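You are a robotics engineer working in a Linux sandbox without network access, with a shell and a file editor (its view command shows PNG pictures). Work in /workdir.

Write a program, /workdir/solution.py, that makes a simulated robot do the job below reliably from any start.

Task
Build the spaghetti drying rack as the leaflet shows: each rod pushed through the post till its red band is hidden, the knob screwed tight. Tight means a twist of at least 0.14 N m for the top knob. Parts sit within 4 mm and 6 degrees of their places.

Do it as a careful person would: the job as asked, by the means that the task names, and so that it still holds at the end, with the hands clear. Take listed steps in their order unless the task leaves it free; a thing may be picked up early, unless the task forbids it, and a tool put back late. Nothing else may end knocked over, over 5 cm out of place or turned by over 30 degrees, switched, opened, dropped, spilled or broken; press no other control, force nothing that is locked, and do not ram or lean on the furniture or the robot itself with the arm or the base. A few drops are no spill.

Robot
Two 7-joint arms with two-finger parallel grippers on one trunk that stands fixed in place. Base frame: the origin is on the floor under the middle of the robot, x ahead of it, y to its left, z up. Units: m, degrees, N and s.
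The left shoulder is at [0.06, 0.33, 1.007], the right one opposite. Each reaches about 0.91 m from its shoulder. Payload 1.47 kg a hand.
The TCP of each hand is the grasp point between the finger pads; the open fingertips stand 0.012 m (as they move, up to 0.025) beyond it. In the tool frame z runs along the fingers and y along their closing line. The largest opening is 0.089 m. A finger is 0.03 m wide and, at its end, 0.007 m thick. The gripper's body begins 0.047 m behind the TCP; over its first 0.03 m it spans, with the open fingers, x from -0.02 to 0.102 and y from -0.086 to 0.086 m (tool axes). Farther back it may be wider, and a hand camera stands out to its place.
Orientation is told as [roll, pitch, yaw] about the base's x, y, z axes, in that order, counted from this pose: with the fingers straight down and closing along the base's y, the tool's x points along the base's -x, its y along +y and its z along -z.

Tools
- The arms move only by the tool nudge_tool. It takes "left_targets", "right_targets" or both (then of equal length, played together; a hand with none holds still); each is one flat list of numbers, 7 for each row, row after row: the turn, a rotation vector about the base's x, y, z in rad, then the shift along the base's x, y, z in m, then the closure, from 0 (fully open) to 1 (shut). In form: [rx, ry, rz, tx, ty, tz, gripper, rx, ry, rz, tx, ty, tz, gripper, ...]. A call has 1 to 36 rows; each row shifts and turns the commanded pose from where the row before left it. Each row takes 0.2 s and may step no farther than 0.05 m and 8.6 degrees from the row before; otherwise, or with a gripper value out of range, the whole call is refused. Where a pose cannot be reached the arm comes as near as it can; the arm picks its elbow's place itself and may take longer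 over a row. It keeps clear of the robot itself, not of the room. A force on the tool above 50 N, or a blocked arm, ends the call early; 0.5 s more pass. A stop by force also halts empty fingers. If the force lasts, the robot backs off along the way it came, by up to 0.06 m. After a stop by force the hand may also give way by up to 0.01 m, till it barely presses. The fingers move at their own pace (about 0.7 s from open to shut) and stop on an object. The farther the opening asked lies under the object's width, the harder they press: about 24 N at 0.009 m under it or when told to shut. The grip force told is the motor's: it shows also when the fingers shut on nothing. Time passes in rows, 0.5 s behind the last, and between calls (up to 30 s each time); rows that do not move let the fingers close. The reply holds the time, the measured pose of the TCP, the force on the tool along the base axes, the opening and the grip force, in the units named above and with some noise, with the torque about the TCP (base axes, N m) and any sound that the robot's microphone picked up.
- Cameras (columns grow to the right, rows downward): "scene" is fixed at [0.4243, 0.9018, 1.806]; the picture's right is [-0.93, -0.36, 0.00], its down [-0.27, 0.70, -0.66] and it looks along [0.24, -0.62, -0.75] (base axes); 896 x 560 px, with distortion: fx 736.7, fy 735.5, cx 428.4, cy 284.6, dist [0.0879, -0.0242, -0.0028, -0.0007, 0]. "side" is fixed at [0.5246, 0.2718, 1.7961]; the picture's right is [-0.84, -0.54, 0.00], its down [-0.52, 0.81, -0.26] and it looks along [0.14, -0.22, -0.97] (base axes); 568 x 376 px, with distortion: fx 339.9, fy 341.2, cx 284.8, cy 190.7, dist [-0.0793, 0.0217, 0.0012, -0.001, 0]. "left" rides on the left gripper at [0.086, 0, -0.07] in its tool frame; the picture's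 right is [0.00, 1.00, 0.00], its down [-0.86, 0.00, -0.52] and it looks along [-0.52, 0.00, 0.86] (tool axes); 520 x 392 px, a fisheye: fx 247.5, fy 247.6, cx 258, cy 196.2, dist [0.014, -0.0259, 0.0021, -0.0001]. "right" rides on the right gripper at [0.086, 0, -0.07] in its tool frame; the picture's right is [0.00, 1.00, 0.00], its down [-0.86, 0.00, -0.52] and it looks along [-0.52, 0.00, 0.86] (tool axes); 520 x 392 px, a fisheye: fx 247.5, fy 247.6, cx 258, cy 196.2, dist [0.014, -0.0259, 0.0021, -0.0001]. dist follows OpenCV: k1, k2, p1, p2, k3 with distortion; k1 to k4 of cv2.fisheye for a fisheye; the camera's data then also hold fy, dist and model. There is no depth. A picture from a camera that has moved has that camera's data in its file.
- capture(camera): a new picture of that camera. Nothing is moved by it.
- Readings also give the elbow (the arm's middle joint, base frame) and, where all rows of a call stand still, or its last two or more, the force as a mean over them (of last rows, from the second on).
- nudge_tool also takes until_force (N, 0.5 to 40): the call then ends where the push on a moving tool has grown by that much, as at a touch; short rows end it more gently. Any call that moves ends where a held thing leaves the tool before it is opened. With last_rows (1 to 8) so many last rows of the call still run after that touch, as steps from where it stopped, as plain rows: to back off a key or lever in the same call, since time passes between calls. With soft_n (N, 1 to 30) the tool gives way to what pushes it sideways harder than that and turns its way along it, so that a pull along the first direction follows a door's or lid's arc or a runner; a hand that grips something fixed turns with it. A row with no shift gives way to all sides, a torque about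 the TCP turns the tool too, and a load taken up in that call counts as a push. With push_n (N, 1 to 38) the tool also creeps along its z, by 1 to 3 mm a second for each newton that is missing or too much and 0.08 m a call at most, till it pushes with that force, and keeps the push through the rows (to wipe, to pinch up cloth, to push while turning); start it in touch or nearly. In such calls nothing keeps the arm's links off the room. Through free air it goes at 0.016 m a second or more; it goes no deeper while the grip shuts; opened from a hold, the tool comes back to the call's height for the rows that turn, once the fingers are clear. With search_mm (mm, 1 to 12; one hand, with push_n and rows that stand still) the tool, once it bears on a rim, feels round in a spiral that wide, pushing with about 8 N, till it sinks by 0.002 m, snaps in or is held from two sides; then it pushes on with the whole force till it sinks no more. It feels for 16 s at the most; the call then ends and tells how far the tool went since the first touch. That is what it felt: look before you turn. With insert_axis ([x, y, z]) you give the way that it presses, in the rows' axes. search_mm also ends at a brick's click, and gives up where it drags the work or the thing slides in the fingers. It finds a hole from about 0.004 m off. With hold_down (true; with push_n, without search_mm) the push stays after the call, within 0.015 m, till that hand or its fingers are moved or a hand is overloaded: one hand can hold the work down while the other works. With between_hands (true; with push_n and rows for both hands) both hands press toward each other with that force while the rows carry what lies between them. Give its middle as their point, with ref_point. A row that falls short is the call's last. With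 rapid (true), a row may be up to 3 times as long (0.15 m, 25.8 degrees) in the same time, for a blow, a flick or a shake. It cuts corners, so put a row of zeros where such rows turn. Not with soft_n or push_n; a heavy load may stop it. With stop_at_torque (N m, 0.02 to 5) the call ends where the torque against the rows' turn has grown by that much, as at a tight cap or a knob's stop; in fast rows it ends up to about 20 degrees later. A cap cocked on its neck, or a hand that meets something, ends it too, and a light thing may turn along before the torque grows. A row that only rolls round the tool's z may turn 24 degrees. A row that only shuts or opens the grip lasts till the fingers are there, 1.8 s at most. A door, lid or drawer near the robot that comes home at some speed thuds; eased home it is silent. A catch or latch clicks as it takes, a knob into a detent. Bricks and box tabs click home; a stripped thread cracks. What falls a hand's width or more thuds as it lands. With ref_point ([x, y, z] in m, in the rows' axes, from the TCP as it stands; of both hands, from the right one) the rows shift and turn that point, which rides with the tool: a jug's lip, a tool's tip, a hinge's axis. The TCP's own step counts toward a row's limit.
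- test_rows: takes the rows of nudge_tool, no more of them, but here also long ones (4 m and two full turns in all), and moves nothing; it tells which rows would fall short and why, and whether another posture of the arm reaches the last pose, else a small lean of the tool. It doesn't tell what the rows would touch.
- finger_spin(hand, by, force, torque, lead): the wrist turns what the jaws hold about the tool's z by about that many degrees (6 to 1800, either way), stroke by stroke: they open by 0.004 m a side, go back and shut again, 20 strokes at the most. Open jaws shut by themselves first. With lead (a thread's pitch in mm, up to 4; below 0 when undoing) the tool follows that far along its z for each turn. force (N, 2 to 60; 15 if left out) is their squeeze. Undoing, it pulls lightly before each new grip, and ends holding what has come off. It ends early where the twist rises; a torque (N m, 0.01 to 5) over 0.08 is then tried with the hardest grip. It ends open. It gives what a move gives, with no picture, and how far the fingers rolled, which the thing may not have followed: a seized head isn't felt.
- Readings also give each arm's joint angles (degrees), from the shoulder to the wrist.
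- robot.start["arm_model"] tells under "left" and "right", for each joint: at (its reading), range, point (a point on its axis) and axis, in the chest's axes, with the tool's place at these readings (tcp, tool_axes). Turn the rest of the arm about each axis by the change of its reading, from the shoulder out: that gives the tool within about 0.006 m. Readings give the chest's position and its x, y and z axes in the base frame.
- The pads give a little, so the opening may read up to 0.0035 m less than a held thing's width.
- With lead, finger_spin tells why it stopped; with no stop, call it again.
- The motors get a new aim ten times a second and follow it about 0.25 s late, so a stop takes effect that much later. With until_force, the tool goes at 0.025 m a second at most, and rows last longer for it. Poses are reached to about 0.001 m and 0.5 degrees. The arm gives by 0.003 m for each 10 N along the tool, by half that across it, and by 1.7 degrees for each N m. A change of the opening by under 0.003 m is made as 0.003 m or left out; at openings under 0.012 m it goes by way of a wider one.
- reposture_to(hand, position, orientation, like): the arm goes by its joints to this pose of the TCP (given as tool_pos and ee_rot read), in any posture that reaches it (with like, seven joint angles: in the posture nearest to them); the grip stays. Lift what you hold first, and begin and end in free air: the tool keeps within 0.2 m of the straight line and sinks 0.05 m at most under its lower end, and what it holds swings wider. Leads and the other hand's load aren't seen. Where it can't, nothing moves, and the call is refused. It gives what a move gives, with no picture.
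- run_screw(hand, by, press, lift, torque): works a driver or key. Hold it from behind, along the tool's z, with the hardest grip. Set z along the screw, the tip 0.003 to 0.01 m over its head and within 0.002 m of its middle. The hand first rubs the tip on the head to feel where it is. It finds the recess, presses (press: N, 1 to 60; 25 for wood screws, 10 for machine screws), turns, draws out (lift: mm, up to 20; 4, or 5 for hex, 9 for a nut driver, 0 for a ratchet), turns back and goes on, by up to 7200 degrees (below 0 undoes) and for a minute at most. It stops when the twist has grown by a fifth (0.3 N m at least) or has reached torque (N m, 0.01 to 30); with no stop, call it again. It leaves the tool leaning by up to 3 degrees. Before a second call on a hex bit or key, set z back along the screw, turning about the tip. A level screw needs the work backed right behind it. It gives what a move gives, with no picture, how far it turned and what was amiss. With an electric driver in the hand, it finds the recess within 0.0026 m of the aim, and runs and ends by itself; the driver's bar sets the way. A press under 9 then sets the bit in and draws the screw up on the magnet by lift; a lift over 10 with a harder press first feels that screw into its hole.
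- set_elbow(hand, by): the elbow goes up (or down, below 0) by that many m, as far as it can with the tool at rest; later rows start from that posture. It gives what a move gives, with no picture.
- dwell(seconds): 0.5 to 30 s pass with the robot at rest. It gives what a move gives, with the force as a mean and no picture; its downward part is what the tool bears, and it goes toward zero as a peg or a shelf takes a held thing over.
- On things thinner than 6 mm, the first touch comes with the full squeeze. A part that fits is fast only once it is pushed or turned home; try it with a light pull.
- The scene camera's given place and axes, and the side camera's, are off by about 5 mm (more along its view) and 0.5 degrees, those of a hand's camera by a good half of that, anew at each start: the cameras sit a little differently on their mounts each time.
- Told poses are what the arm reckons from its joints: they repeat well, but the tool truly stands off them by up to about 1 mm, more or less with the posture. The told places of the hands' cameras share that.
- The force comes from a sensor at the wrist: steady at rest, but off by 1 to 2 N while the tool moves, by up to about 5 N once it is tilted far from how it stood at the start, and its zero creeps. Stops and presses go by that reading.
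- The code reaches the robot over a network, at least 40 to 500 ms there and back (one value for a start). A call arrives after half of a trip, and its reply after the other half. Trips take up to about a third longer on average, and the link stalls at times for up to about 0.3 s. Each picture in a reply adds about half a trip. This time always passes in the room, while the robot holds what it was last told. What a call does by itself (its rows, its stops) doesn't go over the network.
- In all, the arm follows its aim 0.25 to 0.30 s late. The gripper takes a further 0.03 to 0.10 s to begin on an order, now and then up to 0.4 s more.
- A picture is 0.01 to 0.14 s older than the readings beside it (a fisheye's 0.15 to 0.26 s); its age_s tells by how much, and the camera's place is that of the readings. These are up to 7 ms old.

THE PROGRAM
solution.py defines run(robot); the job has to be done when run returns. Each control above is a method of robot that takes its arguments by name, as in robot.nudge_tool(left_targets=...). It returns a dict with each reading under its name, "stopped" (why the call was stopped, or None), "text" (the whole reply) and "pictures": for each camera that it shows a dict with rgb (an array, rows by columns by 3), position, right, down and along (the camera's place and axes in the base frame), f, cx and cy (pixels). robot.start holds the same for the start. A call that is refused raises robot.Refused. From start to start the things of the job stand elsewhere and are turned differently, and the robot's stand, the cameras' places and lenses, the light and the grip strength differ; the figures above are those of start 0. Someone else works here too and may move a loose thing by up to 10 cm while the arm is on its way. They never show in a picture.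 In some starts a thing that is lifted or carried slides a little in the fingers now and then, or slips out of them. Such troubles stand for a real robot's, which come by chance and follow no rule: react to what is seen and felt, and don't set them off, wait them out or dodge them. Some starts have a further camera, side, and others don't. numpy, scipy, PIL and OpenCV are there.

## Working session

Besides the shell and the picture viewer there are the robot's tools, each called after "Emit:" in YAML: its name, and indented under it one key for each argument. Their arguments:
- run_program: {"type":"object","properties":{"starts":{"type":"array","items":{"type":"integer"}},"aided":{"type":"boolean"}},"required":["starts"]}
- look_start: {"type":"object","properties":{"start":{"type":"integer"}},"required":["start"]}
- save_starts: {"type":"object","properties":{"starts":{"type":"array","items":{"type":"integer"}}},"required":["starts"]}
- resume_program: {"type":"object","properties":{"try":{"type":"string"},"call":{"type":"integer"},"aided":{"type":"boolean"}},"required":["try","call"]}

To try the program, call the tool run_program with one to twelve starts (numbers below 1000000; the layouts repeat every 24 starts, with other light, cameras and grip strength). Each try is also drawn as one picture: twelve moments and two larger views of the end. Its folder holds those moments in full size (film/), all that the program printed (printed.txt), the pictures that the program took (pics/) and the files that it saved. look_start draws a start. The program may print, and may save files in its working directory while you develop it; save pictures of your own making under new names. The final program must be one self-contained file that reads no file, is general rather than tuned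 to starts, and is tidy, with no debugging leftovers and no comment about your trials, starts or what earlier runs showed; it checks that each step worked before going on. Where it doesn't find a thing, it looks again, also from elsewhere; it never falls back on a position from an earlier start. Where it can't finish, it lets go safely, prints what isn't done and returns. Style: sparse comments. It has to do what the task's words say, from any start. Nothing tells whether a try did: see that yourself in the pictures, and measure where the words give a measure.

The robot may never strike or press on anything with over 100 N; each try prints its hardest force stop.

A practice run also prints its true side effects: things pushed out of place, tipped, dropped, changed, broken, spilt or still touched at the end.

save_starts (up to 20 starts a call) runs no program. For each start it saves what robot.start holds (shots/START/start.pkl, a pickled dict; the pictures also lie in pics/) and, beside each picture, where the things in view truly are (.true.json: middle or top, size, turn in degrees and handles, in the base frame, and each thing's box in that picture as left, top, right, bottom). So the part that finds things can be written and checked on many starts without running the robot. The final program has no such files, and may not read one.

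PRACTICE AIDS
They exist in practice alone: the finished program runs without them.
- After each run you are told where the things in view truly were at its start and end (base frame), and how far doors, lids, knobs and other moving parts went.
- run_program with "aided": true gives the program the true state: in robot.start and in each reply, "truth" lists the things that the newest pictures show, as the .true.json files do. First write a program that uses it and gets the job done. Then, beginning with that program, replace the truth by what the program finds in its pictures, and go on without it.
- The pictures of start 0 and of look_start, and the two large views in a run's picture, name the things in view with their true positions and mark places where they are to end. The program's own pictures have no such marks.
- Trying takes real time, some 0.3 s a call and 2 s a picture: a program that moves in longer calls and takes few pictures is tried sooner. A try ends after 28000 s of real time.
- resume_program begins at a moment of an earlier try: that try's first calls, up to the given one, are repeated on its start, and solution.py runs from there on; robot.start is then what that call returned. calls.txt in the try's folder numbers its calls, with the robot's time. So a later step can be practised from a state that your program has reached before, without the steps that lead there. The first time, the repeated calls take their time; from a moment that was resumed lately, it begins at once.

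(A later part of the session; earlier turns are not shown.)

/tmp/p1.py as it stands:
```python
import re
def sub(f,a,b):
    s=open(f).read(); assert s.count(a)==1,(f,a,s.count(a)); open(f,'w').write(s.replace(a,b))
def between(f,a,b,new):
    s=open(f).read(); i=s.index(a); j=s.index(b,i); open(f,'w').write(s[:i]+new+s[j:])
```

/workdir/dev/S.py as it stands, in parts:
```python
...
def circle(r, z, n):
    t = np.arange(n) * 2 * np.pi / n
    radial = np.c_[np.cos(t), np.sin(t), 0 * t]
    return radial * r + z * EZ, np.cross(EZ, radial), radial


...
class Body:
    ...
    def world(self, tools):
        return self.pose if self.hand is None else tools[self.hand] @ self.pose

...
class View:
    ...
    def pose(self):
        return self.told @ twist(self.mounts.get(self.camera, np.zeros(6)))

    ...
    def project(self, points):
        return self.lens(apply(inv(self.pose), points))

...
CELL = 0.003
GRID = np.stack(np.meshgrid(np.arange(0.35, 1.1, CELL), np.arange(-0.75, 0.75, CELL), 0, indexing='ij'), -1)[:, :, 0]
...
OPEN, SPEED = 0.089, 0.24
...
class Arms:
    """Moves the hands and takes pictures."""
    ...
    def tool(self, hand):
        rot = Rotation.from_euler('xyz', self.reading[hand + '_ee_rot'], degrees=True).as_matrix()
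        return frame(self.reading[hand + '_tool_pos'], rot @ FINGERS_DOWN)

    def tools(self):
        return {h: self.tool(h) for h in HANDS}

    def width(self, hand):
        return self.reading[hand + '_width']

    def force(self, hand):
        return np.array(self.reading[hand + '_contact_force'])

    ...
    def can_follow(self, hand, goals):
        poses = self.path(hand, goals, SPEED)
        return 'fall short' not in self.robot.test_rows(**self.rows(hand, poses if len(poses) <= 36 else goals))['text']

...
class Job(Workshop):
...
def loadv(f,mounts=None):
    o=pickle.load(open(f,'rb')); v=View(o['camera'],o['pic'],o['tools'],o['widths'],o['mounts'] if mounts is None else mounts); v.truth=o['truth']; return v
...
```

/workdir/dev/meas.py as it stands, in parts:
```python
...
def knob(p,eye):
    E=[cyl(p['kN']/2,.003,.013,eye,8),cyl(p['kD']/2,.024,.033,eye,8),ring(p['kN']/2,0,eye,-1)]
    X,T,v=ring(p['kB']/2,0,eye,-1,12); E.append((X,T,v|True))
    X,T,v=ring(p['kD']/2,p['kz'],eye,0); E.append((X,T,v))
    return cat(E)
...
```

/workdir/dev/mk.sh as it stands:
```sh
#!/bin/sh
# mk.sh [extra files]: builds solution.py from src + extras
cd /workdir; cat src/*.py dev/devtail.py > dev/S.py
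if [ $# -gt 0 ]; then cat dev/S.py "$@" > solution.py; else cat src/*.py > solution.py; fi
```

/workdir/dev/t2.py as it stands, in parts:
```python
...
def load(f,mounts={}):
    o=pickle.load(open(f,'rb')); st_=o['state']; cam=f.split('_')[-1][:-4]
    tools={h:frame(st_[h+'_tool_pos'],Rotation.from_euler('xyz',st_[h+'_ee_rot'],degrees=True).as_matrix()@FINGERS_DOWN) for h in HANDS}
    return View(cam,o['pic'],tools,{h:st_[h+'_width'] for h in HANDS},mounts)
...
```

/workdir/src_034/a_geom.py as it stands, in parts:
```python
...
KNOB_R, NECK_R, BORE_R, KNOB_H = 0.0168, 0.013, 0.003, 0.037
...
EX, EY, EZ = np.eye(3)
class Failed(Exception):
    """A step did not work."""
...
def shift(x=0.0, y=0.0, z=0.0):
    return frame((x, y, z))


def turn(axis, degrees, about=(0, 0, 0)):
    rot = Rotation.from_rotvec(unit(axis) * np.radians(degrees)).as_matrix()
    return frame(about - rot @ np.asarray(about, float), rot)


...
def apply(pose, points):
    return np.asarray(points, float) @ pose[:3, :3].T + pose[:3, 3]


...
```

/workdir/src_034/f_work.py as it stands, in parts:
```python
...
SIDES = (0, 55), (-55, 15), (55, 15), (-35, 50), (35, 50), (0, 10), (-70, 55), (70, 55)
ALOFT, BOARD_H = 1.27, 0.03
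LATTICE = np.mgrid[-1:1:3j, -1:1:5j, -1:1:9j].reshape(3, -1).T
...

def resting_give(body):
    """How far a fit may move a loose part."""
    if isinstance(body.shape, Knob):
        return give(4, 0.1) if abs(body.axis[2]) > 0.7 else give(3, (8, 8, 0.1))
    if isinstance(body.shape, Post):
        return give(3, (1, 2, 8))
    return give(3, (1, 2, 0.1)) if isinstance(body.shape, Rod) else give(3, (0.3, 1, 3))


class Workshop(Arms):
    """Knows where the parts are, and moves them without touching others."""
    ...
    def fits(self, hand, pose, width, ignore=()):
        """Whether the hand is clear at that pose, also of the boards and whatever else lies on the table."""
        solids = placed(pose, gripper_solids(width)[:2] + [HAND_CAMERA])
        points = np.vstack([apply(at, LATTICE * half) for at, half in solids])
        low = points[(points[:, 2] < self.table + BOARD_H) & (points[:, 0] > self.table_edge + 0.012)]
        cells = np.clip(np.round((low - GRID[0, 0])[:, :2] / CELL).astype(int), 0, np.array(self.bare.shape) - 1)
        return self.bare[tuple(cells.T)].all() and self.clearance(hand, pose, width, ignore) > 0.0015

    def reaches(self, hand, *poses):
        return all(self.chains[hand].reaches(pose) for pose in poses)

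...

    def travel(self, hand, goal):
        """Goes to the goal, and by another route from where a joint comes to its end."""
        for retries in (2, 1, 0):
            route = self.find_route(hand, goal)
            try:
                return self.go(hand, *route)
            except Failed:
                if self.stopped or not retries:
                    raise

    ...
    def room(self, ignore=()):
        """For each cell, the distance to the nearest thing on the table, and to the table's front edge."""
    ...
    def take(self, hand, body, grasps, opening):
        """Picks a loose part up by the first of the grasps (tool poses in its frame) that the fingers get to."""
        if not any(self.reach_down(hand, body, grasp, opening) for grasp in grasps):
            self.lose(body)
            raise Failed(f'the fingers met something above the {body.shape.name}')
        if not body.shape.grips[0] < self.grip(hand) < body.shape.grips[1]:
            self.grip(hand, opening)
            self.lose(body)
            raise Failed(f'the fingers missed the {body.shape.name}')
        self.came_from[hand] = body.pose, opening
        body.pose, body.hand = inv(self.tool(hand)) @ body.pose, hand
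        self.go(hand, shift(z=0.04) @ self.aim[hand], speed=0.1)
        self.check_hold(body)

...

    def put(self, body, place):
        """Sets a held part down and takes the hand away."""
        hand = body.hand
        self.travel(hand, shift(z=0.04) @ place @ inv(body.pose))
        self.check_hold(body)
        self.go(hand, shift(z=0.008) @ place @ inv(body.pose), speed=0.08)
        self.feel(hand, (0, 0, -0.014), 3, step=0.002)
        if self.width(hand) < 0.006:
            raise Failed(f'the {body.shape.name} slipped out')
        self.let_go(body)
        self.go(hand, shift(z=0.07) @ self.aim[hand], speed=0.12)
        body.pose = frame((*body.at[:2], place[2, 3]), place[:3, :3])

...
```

```bash
cd /workdir; cat > /tmp/e2.py <<'E'
exec(open('/tmp/p1.py').read())
f='src/f_work.py'
sub(f,'ALOFT, BOARD_H = 1.27, 0.03','ALOFT, BOARD_H, LOW, SLOW = 1.27, 0.03, 0.011, 0.08')
sub(f,'''def resting_give(body):''','''def tilt_of(pose):
    return np.degrees(np.arctan2(pose[2, 0], -pose[2, 2]))


def rolls(body, pose):
    """Whether it is the knob, on its side: from a drop of a few centimetres it would skid off the table."""
    return isinstance(body.shape, Knob) and abs(pose[2, 2]) < 0.7


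def resting_give(body):''')
sub(f,'def travel(self, hand, goal):','def travel(self, hand, goal, speed=SPEED):')
sub(f,'return self.go(hand, *route)','return self.go(hand, *route, speed=speed)')
sub(f,'''        self.came_from[hand] = body.pose, opening
        body.pose, body.hand = inv(self.tool(hand)) @ body.pose, hand
        self.go(hand, shift(z=0.04) @ self.aim[hand], speed=0.1)
''','''        self.came_from[hand], lift = (body.pose, opening), LOW if rolls(body, body.pose) else 0.04
        body.pose, body.hand = inv(self.tool(hand)) @ body.pose, hand
        self.go(hand, shift(z=lift) @ self.aim[hand], speed=0.1)
''')
sub(f,'''    def put(self, body, place):
        """Sets a held part down and takes the hand away."""
        hand = body.hand
        self.travel(hand, shift(z=0.04) @ place @ inv(body.pose))
''','''    def ferry(self, knob, place):
        """Carries the knob slowly and on end to its place, and tips it just above the table where there is room."""
        hand, goal = knob.hand, place @ inv(knob.pose)
        angles = np.linspace(0, tilt_of(goal) - tilt_of(self.aim[hand]), 10)

        def has_room(arc):
            return all(self.fits(hand, pose, self.width(hand)) for pose in arc) and self.reaches(hand, arc[0], arc[-1])

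        if rolls(knob, knob.world(self.tools())):
            arc = [self.aim[hand] @ turn(EY, a, knob.middle) for a in angles]
            if has_room(arc) and self.can_follow(hand, arc):
                self.go(hand, *arc)
            self.go(hand, shift(z=0.04 - LOW) @ self.aim[hand], speed=SLOW)
        elif rolls(knob, place):
            arc = [shift(z=LOW) @ goal @ turn(EY, -a, knob.middle) for a in angles[::-1]]
            if has_room(arc):
                self.travel(hand, shift(z=0.04 - LOW) @ arc[0], SLOW)
                if self.can_follow(hand, arc):
                    return self.go(hand, *arc, speed=SLOW)
        self.travel(hand, shift(z=0.04) @ goal, SLOW)

    def put(self, body, place):
        """Sets a held part down and takes the hand away."""
        hand = body.hand
        if isinstance(body.shape, Knob):
            self.ferry(body, place)
        else:
            self.travel(hand, shift(z=0.04) @ place @ inv(body.pose))
''')
E
python3 /tmp/e2.py; awk 'length>120' src/*.py; grep -n "^def turn" -A6 src/a_geom.py
cat > dev/x32.py <<'E'
_fe=Workshop.ferry; _go=Arms.go
def go(self,hand,*goals,speed=SPEED):
    try: return _go(self,hand,*goals,speed=speed)
    finally:
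        k=[b for b in self.loose if b.hand==hand and isinstance(b.shape,Knob)]
        if k: w=k[0].world(self.tools()); print(f'    go {len(goals)} mid {np.round(apply(w,(0,0,KNOB_H/2)),3)} ax {np.round(w[:3,2],2)} tilt {tilt_of(self.tool(hand)):.0f} F{self.force(hand)}')
Arms.go=go
_rk=Job.ready_knob; _dn2=[0]
def rk(self):
    r=_rk(self); _dn2[0]=1; raise Failed('stop')
Job.ready_knob=rk
_ns2=Job.next_step
def ns2(self):
    r=_ns2(self)
    return (None,None) if _dn2[0] or self.base else r
Job.next_step=ns2
_sv2=Job.survey
Job.survey=lambda self,thorough: None if _dn2[0] else _sv2(self,thorough)
E
sh dev/mk.sh dev/x32.py; python3 -c "import solution"
```

```text
44:def turn(axis, degrees, about=(0, 0, 0)):
45-    rot = Rotation.from_rotvec(unit(axis) * np.radians(degrees)).as_matrix()
46-    return frame(about - rot @ np.asarray(about, float), rot)
47-
48-
49-def twist(v):
50-    return frame(v[:3], Rotation.from_rotvec(v[3:]).as_matrix())
```

Emit:
run_program:
  starts: [152,164,162,168,175,161]

```text
start 152: the program ran to its end; ended at 374 s after 232 calls; force stops 0; side effects: none; picture: runs/037_start152/film.png
truly, at the start (base frame, m): lower foot middle [0.766, 0.075, 0.754], turned -89.0 degrees; upper foot middle [0.782, 0.275, 0.762], turned 0.0 degrees; rack post middle [0.751, 0.371, 0.766], turned -90.0 degrees; drying rod middle [0.748, -0.166, 0.766], turned -13.0 degrees; drying rod middle [0.742, -0.194, 0.766], turned -13.0 degrees; drying rod middle [0.735, -0.223, 0.766], turned -13.0 degrees; drying rod middle [0.728, -0.251, 0.766], turned -13.0 degrees; drying rod middle [0.721, -0.28, 0.766], turned -13.0 degrees; drying rod middle [0.715, -0.307, 0.766], turned -13.0 degrees; drying rod middle [0.708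, -0.335, 0.766], turned -13.0 degrees; drying rod middle [0.701, -0.365, 0.766], turned -13.0 degrees; drying rod middle [0.695, -0.392, 0.766], turned -13.0 degrees; top knob middle [0.607, 0.165, 0.758], turned -42.0 degrees
truly, at the end (base frame, m): lower foot middle [0.766, 0.075, 0.754], turned -89.0 degrees; upper foot middle [0.782, 0.275, 0.762], turned 0.0 degrees; rack post middle [0.751, 0.371, 0.766], turned -90.0 degrees; drying rod middle [0.748, -0.166, 0.766], turned -13.0 degrees; drying rod middle [0.742, -0.194, 0.766], turned -13.0 degrees; drying rod middle [0.735, -0.223, 0.766], turned -13.0 degrees; drying rod middle [0.728, -0.251, 0.766], turned -13.0 degrees; drying rod middle [0.721, -0.28, 0.766], turned -13.0 degrees; drying rod middle [0.715, -0.307, 0.766], turned -13.0 degrees; drying rod middle [0.708, -0.335, 0.766], turned -13.0 degrees; drying rod middle [0.701, -0.365, 0.766], turned -13.0 degrees; drying rod middle [0.695, -0.392, 0.766], turned -13.0 degrees; top knob middle [0.674, 0.452, 0.758], turned 179.0 degrees; rod board middle [0.721, -0.28, 0.753], turned -103.0 degrees; post board middle [0.75, 0.32, 0.751], turned -90.0 degrees
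The rack is built and the knob is tight.

start 164: the program ran to its end; ended at 206 s after 108 calls; force stops 0; side effects: none; picture: runs/037_start164/film.png
truly, at the start (base frame, m): lower foot middle [0.739, 0.092, 0.754], turned -88.0 degrees; upper foot middle [0.732, 0.325, 0.762], turned 0.0 degrees; rack post middle [0.701, 0.421, 0.766], turned -90.0 degrees; drying rod middle [0.669, -0.135, 0.766], turned 10.0 degrees; drying rod middle [0.674, -0.164, 0.766], turned 10.0 degrees; drying rod middle [0.679, -0.192, 0.766], turned 10.0 degrees; drying rod middle [0.684, -0.221, 0.766], turned 10.0 degrees; drying rod middle [0.69, -0.251, 0.766], turned 10.0 degrees; drying rod middle [0.694, -0.278, 0.766], turned 10.0 degrees; drying rod middle [0.7, -0.306, 0.766], turned 10.0 degrees; drying rod middle [0.705, -0.336, 0.766], turned 10.0 degrees; drying rod middle [0.71, -0.363, 0.766], turned 10.0 degrees; top knob middle [0.546, 0.208, 0.758], turned 14.0 degrees; rod board middle [0.689, -0.25, 0.753], turned -80.0 degrees; post board middle [0.7, 0.37, 0.751], turned -90.0 degrees
truly, at the end (base frame, m): lower foot middle [0.739, 0.092, 0.754], turned -88.0 degrees; upper foot middle [0.732, 0.325, 0.762], turned 0.0 degrees; rack post middle [0.701, 0.421, 0.766], turned -90.0 degrees; drying rod middle [0.669, -0.135, 0.766], turned 10.0 degrees; drying rod middle [0.674, -0.164, 0.766], turned 10.0 degrees; drying rod middle [0.679, -0.192, 0.766], turned 10.0 degrees; drying rod middle [0.684, -0.221, 0.766], turned 10.0 degrees; drying rod middle [0.69, -0.251, 0.766], turned 10.0 degrees; drying rod middle [0.694, -0.278, 0.766], turned 10.0 degrees; drying rod middle [0.7, -0.306, 0.766], turned 10.0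 degrees; drying rod middle [0.705, -0.336, 0.766], turned 10.0 degrees; drying rod middle [0.71, -0.363, 0.766], turned 10.0 degrees; top knob middle [0.621, 0.51, 0.758], turned 128.0 degrees; rod board middle [0.689, -0.25, 0.753], turned -80.0 degrees; post board middle [0.7, 0.37, 0.751], turned -90.0 degrees
The rack is built and the knob is tight.

start 162: the program ran to its end; ended at 199 s after 100 calls; force stops 0; side effects: none; picture: runs/037_start162/film.png
truly, at the start (base frame, m): lower foot middle [0.719, 0.084, 0.754], turned -106.0 degrees; upper foot middle [0.732, 0.325, 0.762], turned 0.0 degrees; rack post middle [0.701, 0.421, 0.766], turned -90.0 degrees; drying rod middle [0.7, -0.123, 0.766], turned 3.0 degrees; drying rod middle [0.702, -0.152, 0.766], turned 3.0 degrees; drying rod middle [0.704, -0.181, 0.766], turned 3.0 degrees; drying rod middle [0.705, -0.21, 0.766], turned 3.0 degrees; drying rod middle [0.707, -0.24, 0.766], turned 3.0 degrees; drying rod middle [0.709, -0.268, 0.766], turned 3.0 degrees; drying rod middle [0.711, -0.297, 0.766], turned 3.0 degrees; drying rod middle [0.712, -0.327, 0.766], turned 3.0 degrees; drying rod middle [0.714, -0.355, 0.766], turned 3.0 degrees; top knob middle [0.821, 0.224, 0.757], turned 150.0 degrees
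truly, at the end (base frame, m): lower foot middle [0.719, 0.084, 0.754], turned -106.0 degrees; upper foot middle [0.732, 0.325, 0.762], turned 0.0 degrees; rack post middle [0.701, 0.421, 0.766], turned -90.0 degrees; drying rod middle [0.7, -0.123, 0.766], turned 3.0 degrees; drying rod middle [0.702, -0.152, 0.766], turned 3.0 degrees; drying rod middle [0.704, -0.181, 0.766], turned 3.0 degrees; drying rod middle [0.705, -0.21, 0.766], turned 3.0 degrees; drying rod middle [0.707, -0.24, 0.766], turned 3.0 degrees; drying rod middle [0.709, -0.268, 0.766], turned 3.0 degrees; drying rod middle [0.711, -0.297, 0.766], turned 3.0 degrees; drying rod middle [0.712, -0.327, 0.766], turned 3.0 degrees; drying rod middle [0.714, -0.355, 0.766], turned 3.0 degrees; top knob middle [0.619, 0.509, 0.758], turned -152.0 degrees; post board middle [0.7, 0.37, 0.751], turned -90.0 degrees; rod board middle [0.707, -0.24, 0.753], turned -87.0 degrees
The rack is built and the knob is tight.

start 168: the program ran to its end; ended at 183 s after 104 calls; force stops 0; side effects: none; picture: runs/037_start168/film.png
truly, at the start (base frame, m): lower foot middle [0.714, 0.094, 0.754], turned -84.0 degrees; upper foot middle [0.732, 0.325, 0.762], turned 0.0 degrees; rack post middle [0.701, 0.421, 0.766], turned -90.0 degrees; drying rod middle [0.671, -0.12, 0.766], turned 13.0 degrees; drying rod middle [0.677, -0.148, 0.766], turned 13.0 degrees; drying rod middle [0.684, -0.176, 0.766], turned 13.0 degrees; drying rod middle [0.69, -0.205, 0.766], turned 13.0 degrees; drying rod middle [0.697, -0.234, 0.766], turned 13.0 degrees; drying rod middle [0.703, -0.261, 0.766], turned 13.0 degrees; drying rod middle [0.71, -0.289, 0.766], turned 13.0 degrees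; drying rod middle [0.716, -0.319, 0.766], turned 13.0 degrees; drying rod middle [0.723, -0.346, 0.766], turned 13.0 degrees; top knob middle [0.542, 0.214, 0.758], turned 117.0 degrees; post board middle [0.7, 0.37, 0.751], turned -90.0 degrees; tumbler middle [0.416, -0.764, 0.674], turned 180.0 degrees
truly, at the end (base frame, m): lower foot middle [0.714, 0.094, 0.754], turned -84.0 degrees; upper foot middle [0.732, 0.325, 0.762], turned 0.0 degrees; rack post middle [0.701, 0.421, 0.766], turned -90.0 degrees; drying rod middle [0.671, -0.12, 0.766], turned 13.0 degrees; drying rod middle [0.677, -0.148, 0.766], turned 13.0 degrees; drying rod middle [0.684, -0.176, 0.766], turned 13.0 degrees; drying rod middle [0.69, -0.205, 0.766], turned 13.0 degrees; drying rod middle [0.697, -0.234, 0.766], turned 13.0 degrees; drying rod middle [0.703, -0.261, 0.766], turned 13.0 degrees; drying rod middle [0.71, -0.289, 0.766], turned 13.0 degrees; drying rod middle [0.716, -0.319, 0.766], turned 13.0 degrees; drying rod middle [0.723, -0.346, 0.766], turned 13.0 degrees; top knob middle [0.619, 0.51, 0.758], turned 23.0 degrees; rod board middle [0.697, -0.233, 0.753], turned -77.0 degrees; post board middle [0.7, 0.37, 0.751], turned -90.0 degrees
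The rack is built and the knob is tight.

start 175: the program ran to its end; ended at 224 s after 104 calls; force stops 0; side effects: none; picture: runs/037_start175/film.png
truly, at the start (base frame, m): lower foot middle [0.708, 0.097, 0.754], turned -71.0 degrees; upper foot middle [0.732, 0.325, 0.762], turned 0.0 degrees; rack post middle [0.701, 0.421, 0.766], turned -90.0 degrees; drying rod middle [0.669, -0.147, 0.766], turned 18.0 degrees; drying rod middle [0.678, -0.174, 0.766], turned 18.0 degrees; drying rod middle [0.687, -0.202, 0.766], turned 18.0 degrees; drying rod middle [0.696, -0.23, 0.766], turned 18.0 degrees; drying rod middle [0.705, -0.259, 0.766], turned 18.0 degrees; drying rod middle [0.713, -0.285, 0.766], turned 18.0 degrees; drying rod middle [0.722, -0.313, 0.766], turned 18.0 degrees; drying rod middle [0.731, -0.342, 0.766], turned 18.0 degrees; drying rod middle [0.739, -0.368, 0.766], turned 18.0 degrees; top knob middle [0.544, 0.208, 0.758], turned 51.0 degrees; rod board middle [0.705, -0.258, 0.753], turned -72.0 degrees; post board middle [0.7, 0.37, 0.751], turned -90.0 degrees
truly, at the end (base frame, m): lower foot middle [0.708, 0.097, 0.754], turned -71.0 degrees; upper foot middle [0.732, 0.325, 0.762], turned 0.0 degrees; rack post middle [0.701, 0.421, 0.766], turned -90.0 degrees; drying rod middle [0.669, -0.147, 0.766], turned 18.0 degrees; drying rod middle [0.678, -0.174, 0.766], turned 18.0 degrees; drying rod middle [0.687, -0.202, 0.766], turned 18.0 degrees; drying rod middle [0.696, -0.23, 0.766], turned 18.0 degrees; drying rod middle [0.705, -0.259, 0.766], turned 18.0 degrees; drying rod middle [0.713, -0.285, 0.766], turned 18.0 degrees; drying rod middle [0.722, -0.313, 0.766], turned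 18.0 degrees; drying rod middle [0.731, -0.342, 0.766], turned 18.0 degrees; drying rod middle [0.739, -0.368, 0.766], turned 18.0 degrees; top knob middle [0.619, 0.51, 0.758], turned 121.0 degrees; rod board middle [0.705, -0.258, 0.753], turned -72.0 degrees; post board middle [0.7, 0.37, 0.751], turned -90.0 degrees
The rack is built and the knob is tight.

start 161: the program ran to its end; ended at 211 s after 103 calls; force stops 0; side effects: none; picture: runs/037_start161/film.png
truly, at the start (base frame, m): lower foot middle [0.715, 0.098, 0.754], turned -79.0 degrees; upper foot middle [0.717, 0.326, 0.762], turned -5.0 degrees; rack post middle [0.694, 0.425, 0.766], turned -95.0 degrees; drying rod middle [0.738, -0.114, 0.766], turned -5.0 degrees; drying rod middle [0.736, -0.143, 0.766], turned -5.0 degrees; drying rod middle [0.733, -0.172, 0.766], turned -5.0 degrees; drying rod middle [0.731, -0.201, 0.766], turned -5.0 degrees; drying rod middle [0.728, -0.231, 0.766], turned -5.0 degrees; drying rod middle [0.726, -0.259, 0.766], turned -5.0 degrees; drying rod middle [0.723, -0.288, 0.766], turned -5.0 degrees; drying rod middle [0.72, -0.318, 0.766], turned -5.0 degrees; drying rod middle [0.718, -0.346, 0.766], turned -5.0 degrees; top knob middle [0.522, 0.231, 0.758], turned 113.0 degrees
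truly, at the end (base frame, m): lower foot middle [0.715, 0.098, 0.754], turned -79.0 degrees; upper foot middle [0.717, 0.326, 0.762], turned -5.0 degrees; rack post middle [0.694, 0.425, 0.766], turned -95.0 degrees; drying rod middle [0.738, -0.114, 0.766], turned -5.0 degrees; drying rod middle [0.736, -0.143, 0.766], turned -5.0 degrees; drying rod middle [0.733, -0.172, 0.766], turned -5.0 degrees; drying rod middle [0.731, -0.201, 0.766], turned -5.0 degrees; drying rod middle [0.728, -0.231, 0.766], turned -5.0 degrees; drying rod middle [0.726, -0.259, 0.766], turned -5.0 degrees; drying rod middle [0.723, -0.288, 0.766], turned -5.0 degrees; drying rod middle [0.72, -0.318, 0.766], turned -5.0 degrees; drying rod middle [0.718, -0.346, 0.766], turned -5.0 degrees; top knob middle [0.618, 0.511, 0.758], turned 27.0 degrees; post board middle [0.689, 0.374, 0.751], turned -95.0 degrees; rod board middle [0.728, -0.231, 0.753], turned -95.0 degrees
The rack is built and the knob is tight.
```

```bash
cd /workdir; for r in runs/037_*; do echo $r; awk '/^STEP the lower/{p=1} p' $r/log.txt | grep " go \|Trouble\|left the tool\|knob_at\|Error" | cut -c1-130; done
```

```text
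runs/037_start152
  knob_at 0.82 mid [0.607 0.165 0.76 ] axis [-0.03  0.   -1.  ]
    go 1 mid [0.608 0.166 0.799] ax [-0.01  0.   -1.  ] tilt -27 F[-0.6  0.  -0.3]
    go 3 mid [0.638 0.528 0.8  ] ax [-0.01 -0.01 -1.  ] tilt -27 F[ 0.1 -0.1 -0.4]
    go 10 mid [0.638 0.528 0.771] ax [ 0.77 -0.64  0.  ] tilt 63 F[-0.2  0.1 -0.7]
    go 1 mid [0.638 0.528 0.768] ax [ 0.77 -0.64  0.  ] tilt 64 F[ 0.   0.1 -0.1]
  knob_at 0.75 mid [0.64  0.526 0.757] axis [ 0.74 -0.67  0.03]
    go 1 mid [0.64  0.526 0.769] ax [ 0.79 -0.62 -0.02] tilt -30 F[ 0.1 -0.1 -0.6]
    go 10 mid [0.641 0.527 0.77 ] ax [0. 0. 1.] tilt 65 F[-0.3  0.1 -0.6]
    go 1 mid [0.641 0.527 0.798] ax [0. 0. 1.] tilt 65 F[ 0.2  0.  -0.7]
    go 1 mid [0.673 0.455 0.8  ] ax [-0.   -0.01  1.  ] tilt 65 F[-0.1  0.  -0.8]
    go 1 mid [0.673 0.455 0.768] ax [-0.   -0.01  1.  ] tilt 66 F[-0.1 -0.2 -0.6]
  knob_at 0.73 mid [0.675 0.451 0.759] axis [-0.05  0.07  1.  ]
Trouble with the lower foot: stop.
runs/037_start161
  knob_at 0.85 mid [0.522 0.229 0.759] axis [-0.    0.01 -1.  ]
    go 1 mid [0.521 0.229 0.797] ax [-0.  0. -1.] tilt -27 F[-0.7  0.1  0.1]
    go 2 mid [0.62  0.582 0.798] ax [ 0.  0. -1.] tilt -27 F[-0.6  0.1 -0.2]
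    go 10 mid [0.62  0.583 0.77 ] ax [ 0.77 -0.64  0.01] tilt 63 F[ 0.3  1.1 -0.1]
    go 1 mid [0.62  0.582 0.766] ax [ 0.76 -0.64  0.01] tilt 63 F[-0.1  0.4  0.1]
  knob_at 0.83 mid [0.621 0.582 0.758] axis [ 0.75 -0.66 -0.03]
    go 1 mid [0.62  0.581 0.767] ax [ 0.76 -0.64 -0.01] tilt -26 F[-0.8 -0.1 -0.1]
    go 10 mid [0.62  0.581 0.767] ax [ 0.02 -0.02  1.  ] tilt 63 F[0.2 1.  0. ]
    go 1 mid [0.619 0.581 0.796] ax [ 0.02 -0.02  1.  ] tilt 63 F[ 0.3  0.5 -0.2]
    go 1 mid [0.619 0.509 0.798] ax [ 0.02 -0.02  1.  ] tilt 63 F[0.1 0.7 0.3]
    go 1 mid [0.62  0.509 0.766] ax [ 0.03 -0.02  1.  ] tilt 63 F[-0.3  0.9  0.2]
  knob_at 0.76 mid [0.62  0.51  0.759] axis [-0.06  0.03  1.  ]
Trouble with the lower foot: stop.
runs/037_start162
  knob_at 0.74 mid [0.823 0.225 0.757] axis [-0.5  -0.86 -0.1 ]
    go 1 mid [0.824 0.225 0.77 ] ax [-0.51 -0.86 -0.11] tilt 30 F[-0.9 -0.6  0.5]
    go 10 mid [0.824 0.226 0.77 ] ax [-0.51 -0.85 -0.1 ] tilt 33 F[-1.2 -0.5  0.5]
    go 1 mid [0.824 0.226 0.799] ax [-0.51 -0.85 -0.1 ] tilt 33 F[-0.9 -0.4  0.3]
    go 2 mid [0.62  0.583 0.797] ax [ 0.76 -0.64 -0.11] tilt 33 F[ 0.8 -0.4  0.3]
    go 1 mid [0.62  0.584 0.765] ax [ 0.76 -0.64 -0.1 ] tilt 31 F[ 0.8 -0.5  0.2]
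  knob_at 0.73 mid [0.624 0.588 0.756] axis [ 0.75 -0.66 -0.03]
    go 1 mid [0.622 0.587 0.767] ax [ 0.75 -0.66 -0.04] tilt -28 F[ 1.1 -0.3  0. ]
    go 10 mid [0.622 0.588 0.769] ax [ 0.03 -0.02  1.  ] tilt 65 F[-3.1 -2.5  1.1]
    go 1 mid [0.622 0.587 0.798] ax [ 0.03 -0.02  1.  ] tilt 65 F[-3.2 -2.3  0.8]
    go 1 mid [0.619 0.51  0.797] ax [ 0.03 -0.02  1.  ] tilt 65 F[-3.1 -2.2  1.2]
    go 1 mid [0.62  0.509 0.765] ax [ 0.03 -0.02  1.  ] tilt 65 F[-3.1 -2.6  1.4]
  knob_at 0.66 mid [0.62  0.51  0.755] axis [-0.08 -0.    1.  ]
Trouble with the lower foot: stop.
runs/037_start164
  knob_at 0.85 mid [0.546 0.207 0.759] axis [-0.01  0.01 -1.  ]
    go 1 mid [0.545 0.207 0.797] ax [-0.  0. -1.] tilt -27 F[ 0.   0.6 -0.4]
    go 3 mid [0.62  0.582 0.798] ax [ 0. -0. -1.] tilt -27 F[0.1 0.6 0.1]
    go 10 mid [0.619 0.584 0.769] ax [ 0.77 -0.64  0.  ] tilt 63 F[-3.3 -0.7  0.6]
    go 1 mid [0.62  0.582 0.766] ax [ 0.77 -0.64  0.  ] tilt 63 F[-3.  -0.8  0.7]
  knob_at 0.89 mid [0.62  0.583 0.757] axis [ 0.76 -0.65 -0.01]
    go 1 mid [0.619 0.584 0.767] ax [ 0.76 -0.65 -0.03] tilt -29 F[ 0.4  0.5 -0.4]
    go 10 mid [0.618 0.582 0.767] ax [ 0. -0.  1.] tilt 65 F[-3.  -0.9  0.4]
    go 1 mid [0.619 0.582 0.796] ax [ 0. -0.  1.] tilt 65 F[-3.3 -1.   0.7]
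    go 1 mid [0.619 0.51  0.798] ax [ 0. -0.  1.] tilt 65 F[-3.2 -0.7  0.5]
    go 1 mid [0.62  0.509 0.766] ax [0. 0. 1.] tilt 65 F[-3.4 -0.9  0.8]
  knob_at 0.80 mid [0.62  0.509 0.757] axis [-0.05  0.01  1.  ]
Trouble with the lower foot: stop.
runs/037_start168
  knob_at 0.83 mid [0.541 0.214 0.759] axis [-0.02  0.01 -1.  ]
    go 1 mid [0.541 0.214 0.799] ax [-0.  0. -1.] tilt -27 F[-0.2  0.3 -0.7]
    go 3 mid [0.619 0.583 0.799] ax [ 0.01  0.   -1.  ] tilt -27 F[-0.1  0.2  0. ]
    go 10 mid [0.619 0.582 0.77 ] ax [ 0.77 -0.64 -0.  ] tilt 63 F[ 0.2  0.4 -0.1]
    go 1 mid [0.619 0.582 0.766] ax [ 0.77 -0.64  0.  ] tilt 64 F[ 0.3  0.2 -0.3]
  knob_at 0.88 mid [0.619 0.582 0.757] axis [ 0.77 -0.64 -0.01]
    go 1 mid [0.618 0.583 0.766] ax [ 0.77 -0.64 -0.03] tilt -28 F[-0.2 -0.1 -0.3]
    go 10 mid [0.618 0.583 0.767] ax [ 0.01 -0.01  1.  ] tilt 64 F[ 0.3  0.2 -0.3]
    go 1 mid [0.618 0.583 0.796] ax [ 0.01 -0.01  1.  ] tilt 64 F[ 0.2  0.2 -0.5]
    go 1 mid [0.62  0.51  0.798] ax [ 0.01 -0.01  1.  ] tilt 64 F[ 0.2  0.5 -0.1]
    go 1 mid [0.62  0.51  0.766] ax [ 0.01 -0.01  1.  ] tilt 65 F[ 0.2  0.3 -0.2]
  knob_at 0.80 mid [0.619 0.51  0.758] axis [-0.03  0.02  1.  ]
Trouble with the lower foot: stop.
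runs/037_start175
  knob_at 0.81 mid [0.544 0.209 0.76 ] axis [-0.    0.01 -1.  ]
    go 1 mid [0.543 0.21  0.798] ax [-0.  0. -1.] tilt -27 F[-0.1  0.  -0.7]
    go 3 mid [0.62  0.583 0.798] ax [ 0. -0. -1.] tilt -27 F[ 0.  -0.3 -0.4]
    go 10 mid [0.62  0.582 0.768] ax [ 0.76 -0.64  0.  ] tilt 63 F[-0.2  0.3 -0.7]
    go 1 mid [0.621 0.583 0.765] ax [ 0.76 -0.65 -0.  ] tilt 64 F[-0.2  0.3 -0.5]
  knob_at 0.86 mid [0.614 0.575 0.757] axis [ 0.78 -0.62 -0.03]
    go 1 mid [0.615 0.576 0.769] ax [ 0.78 -0.63 -0.02] tilt -26 F[-0.1  0.2 -0.8]
    go 10 mid [0.615 0.576 0.769] ax [ 0.02 -0.02  1.  ] tilt 63 F[-0.4  0.1 -0.6]
    go 1 mid [0.615 0.576 0.798] ax [ 0.02 -0.02  1.  ] tilt 63 F[-0.2  0.7 -0.6]
    go 1 mid [0.619 0.51  0.797] ax [ 0.02 -0.02  1.  ] tilt 63 F[-0.3  0.3 -0.8]
    go 1 mid [0.619 0.511 0.766] ax [ 0.02 -0.02  1.  ] tilt 65 F[-0.1  0.5 -0.5]
  knob_at 0.81 mid [0.618 0.511 0.758] axis [-0.02  0.02  1.  ]
Trouble with the lower foot: stop.
```

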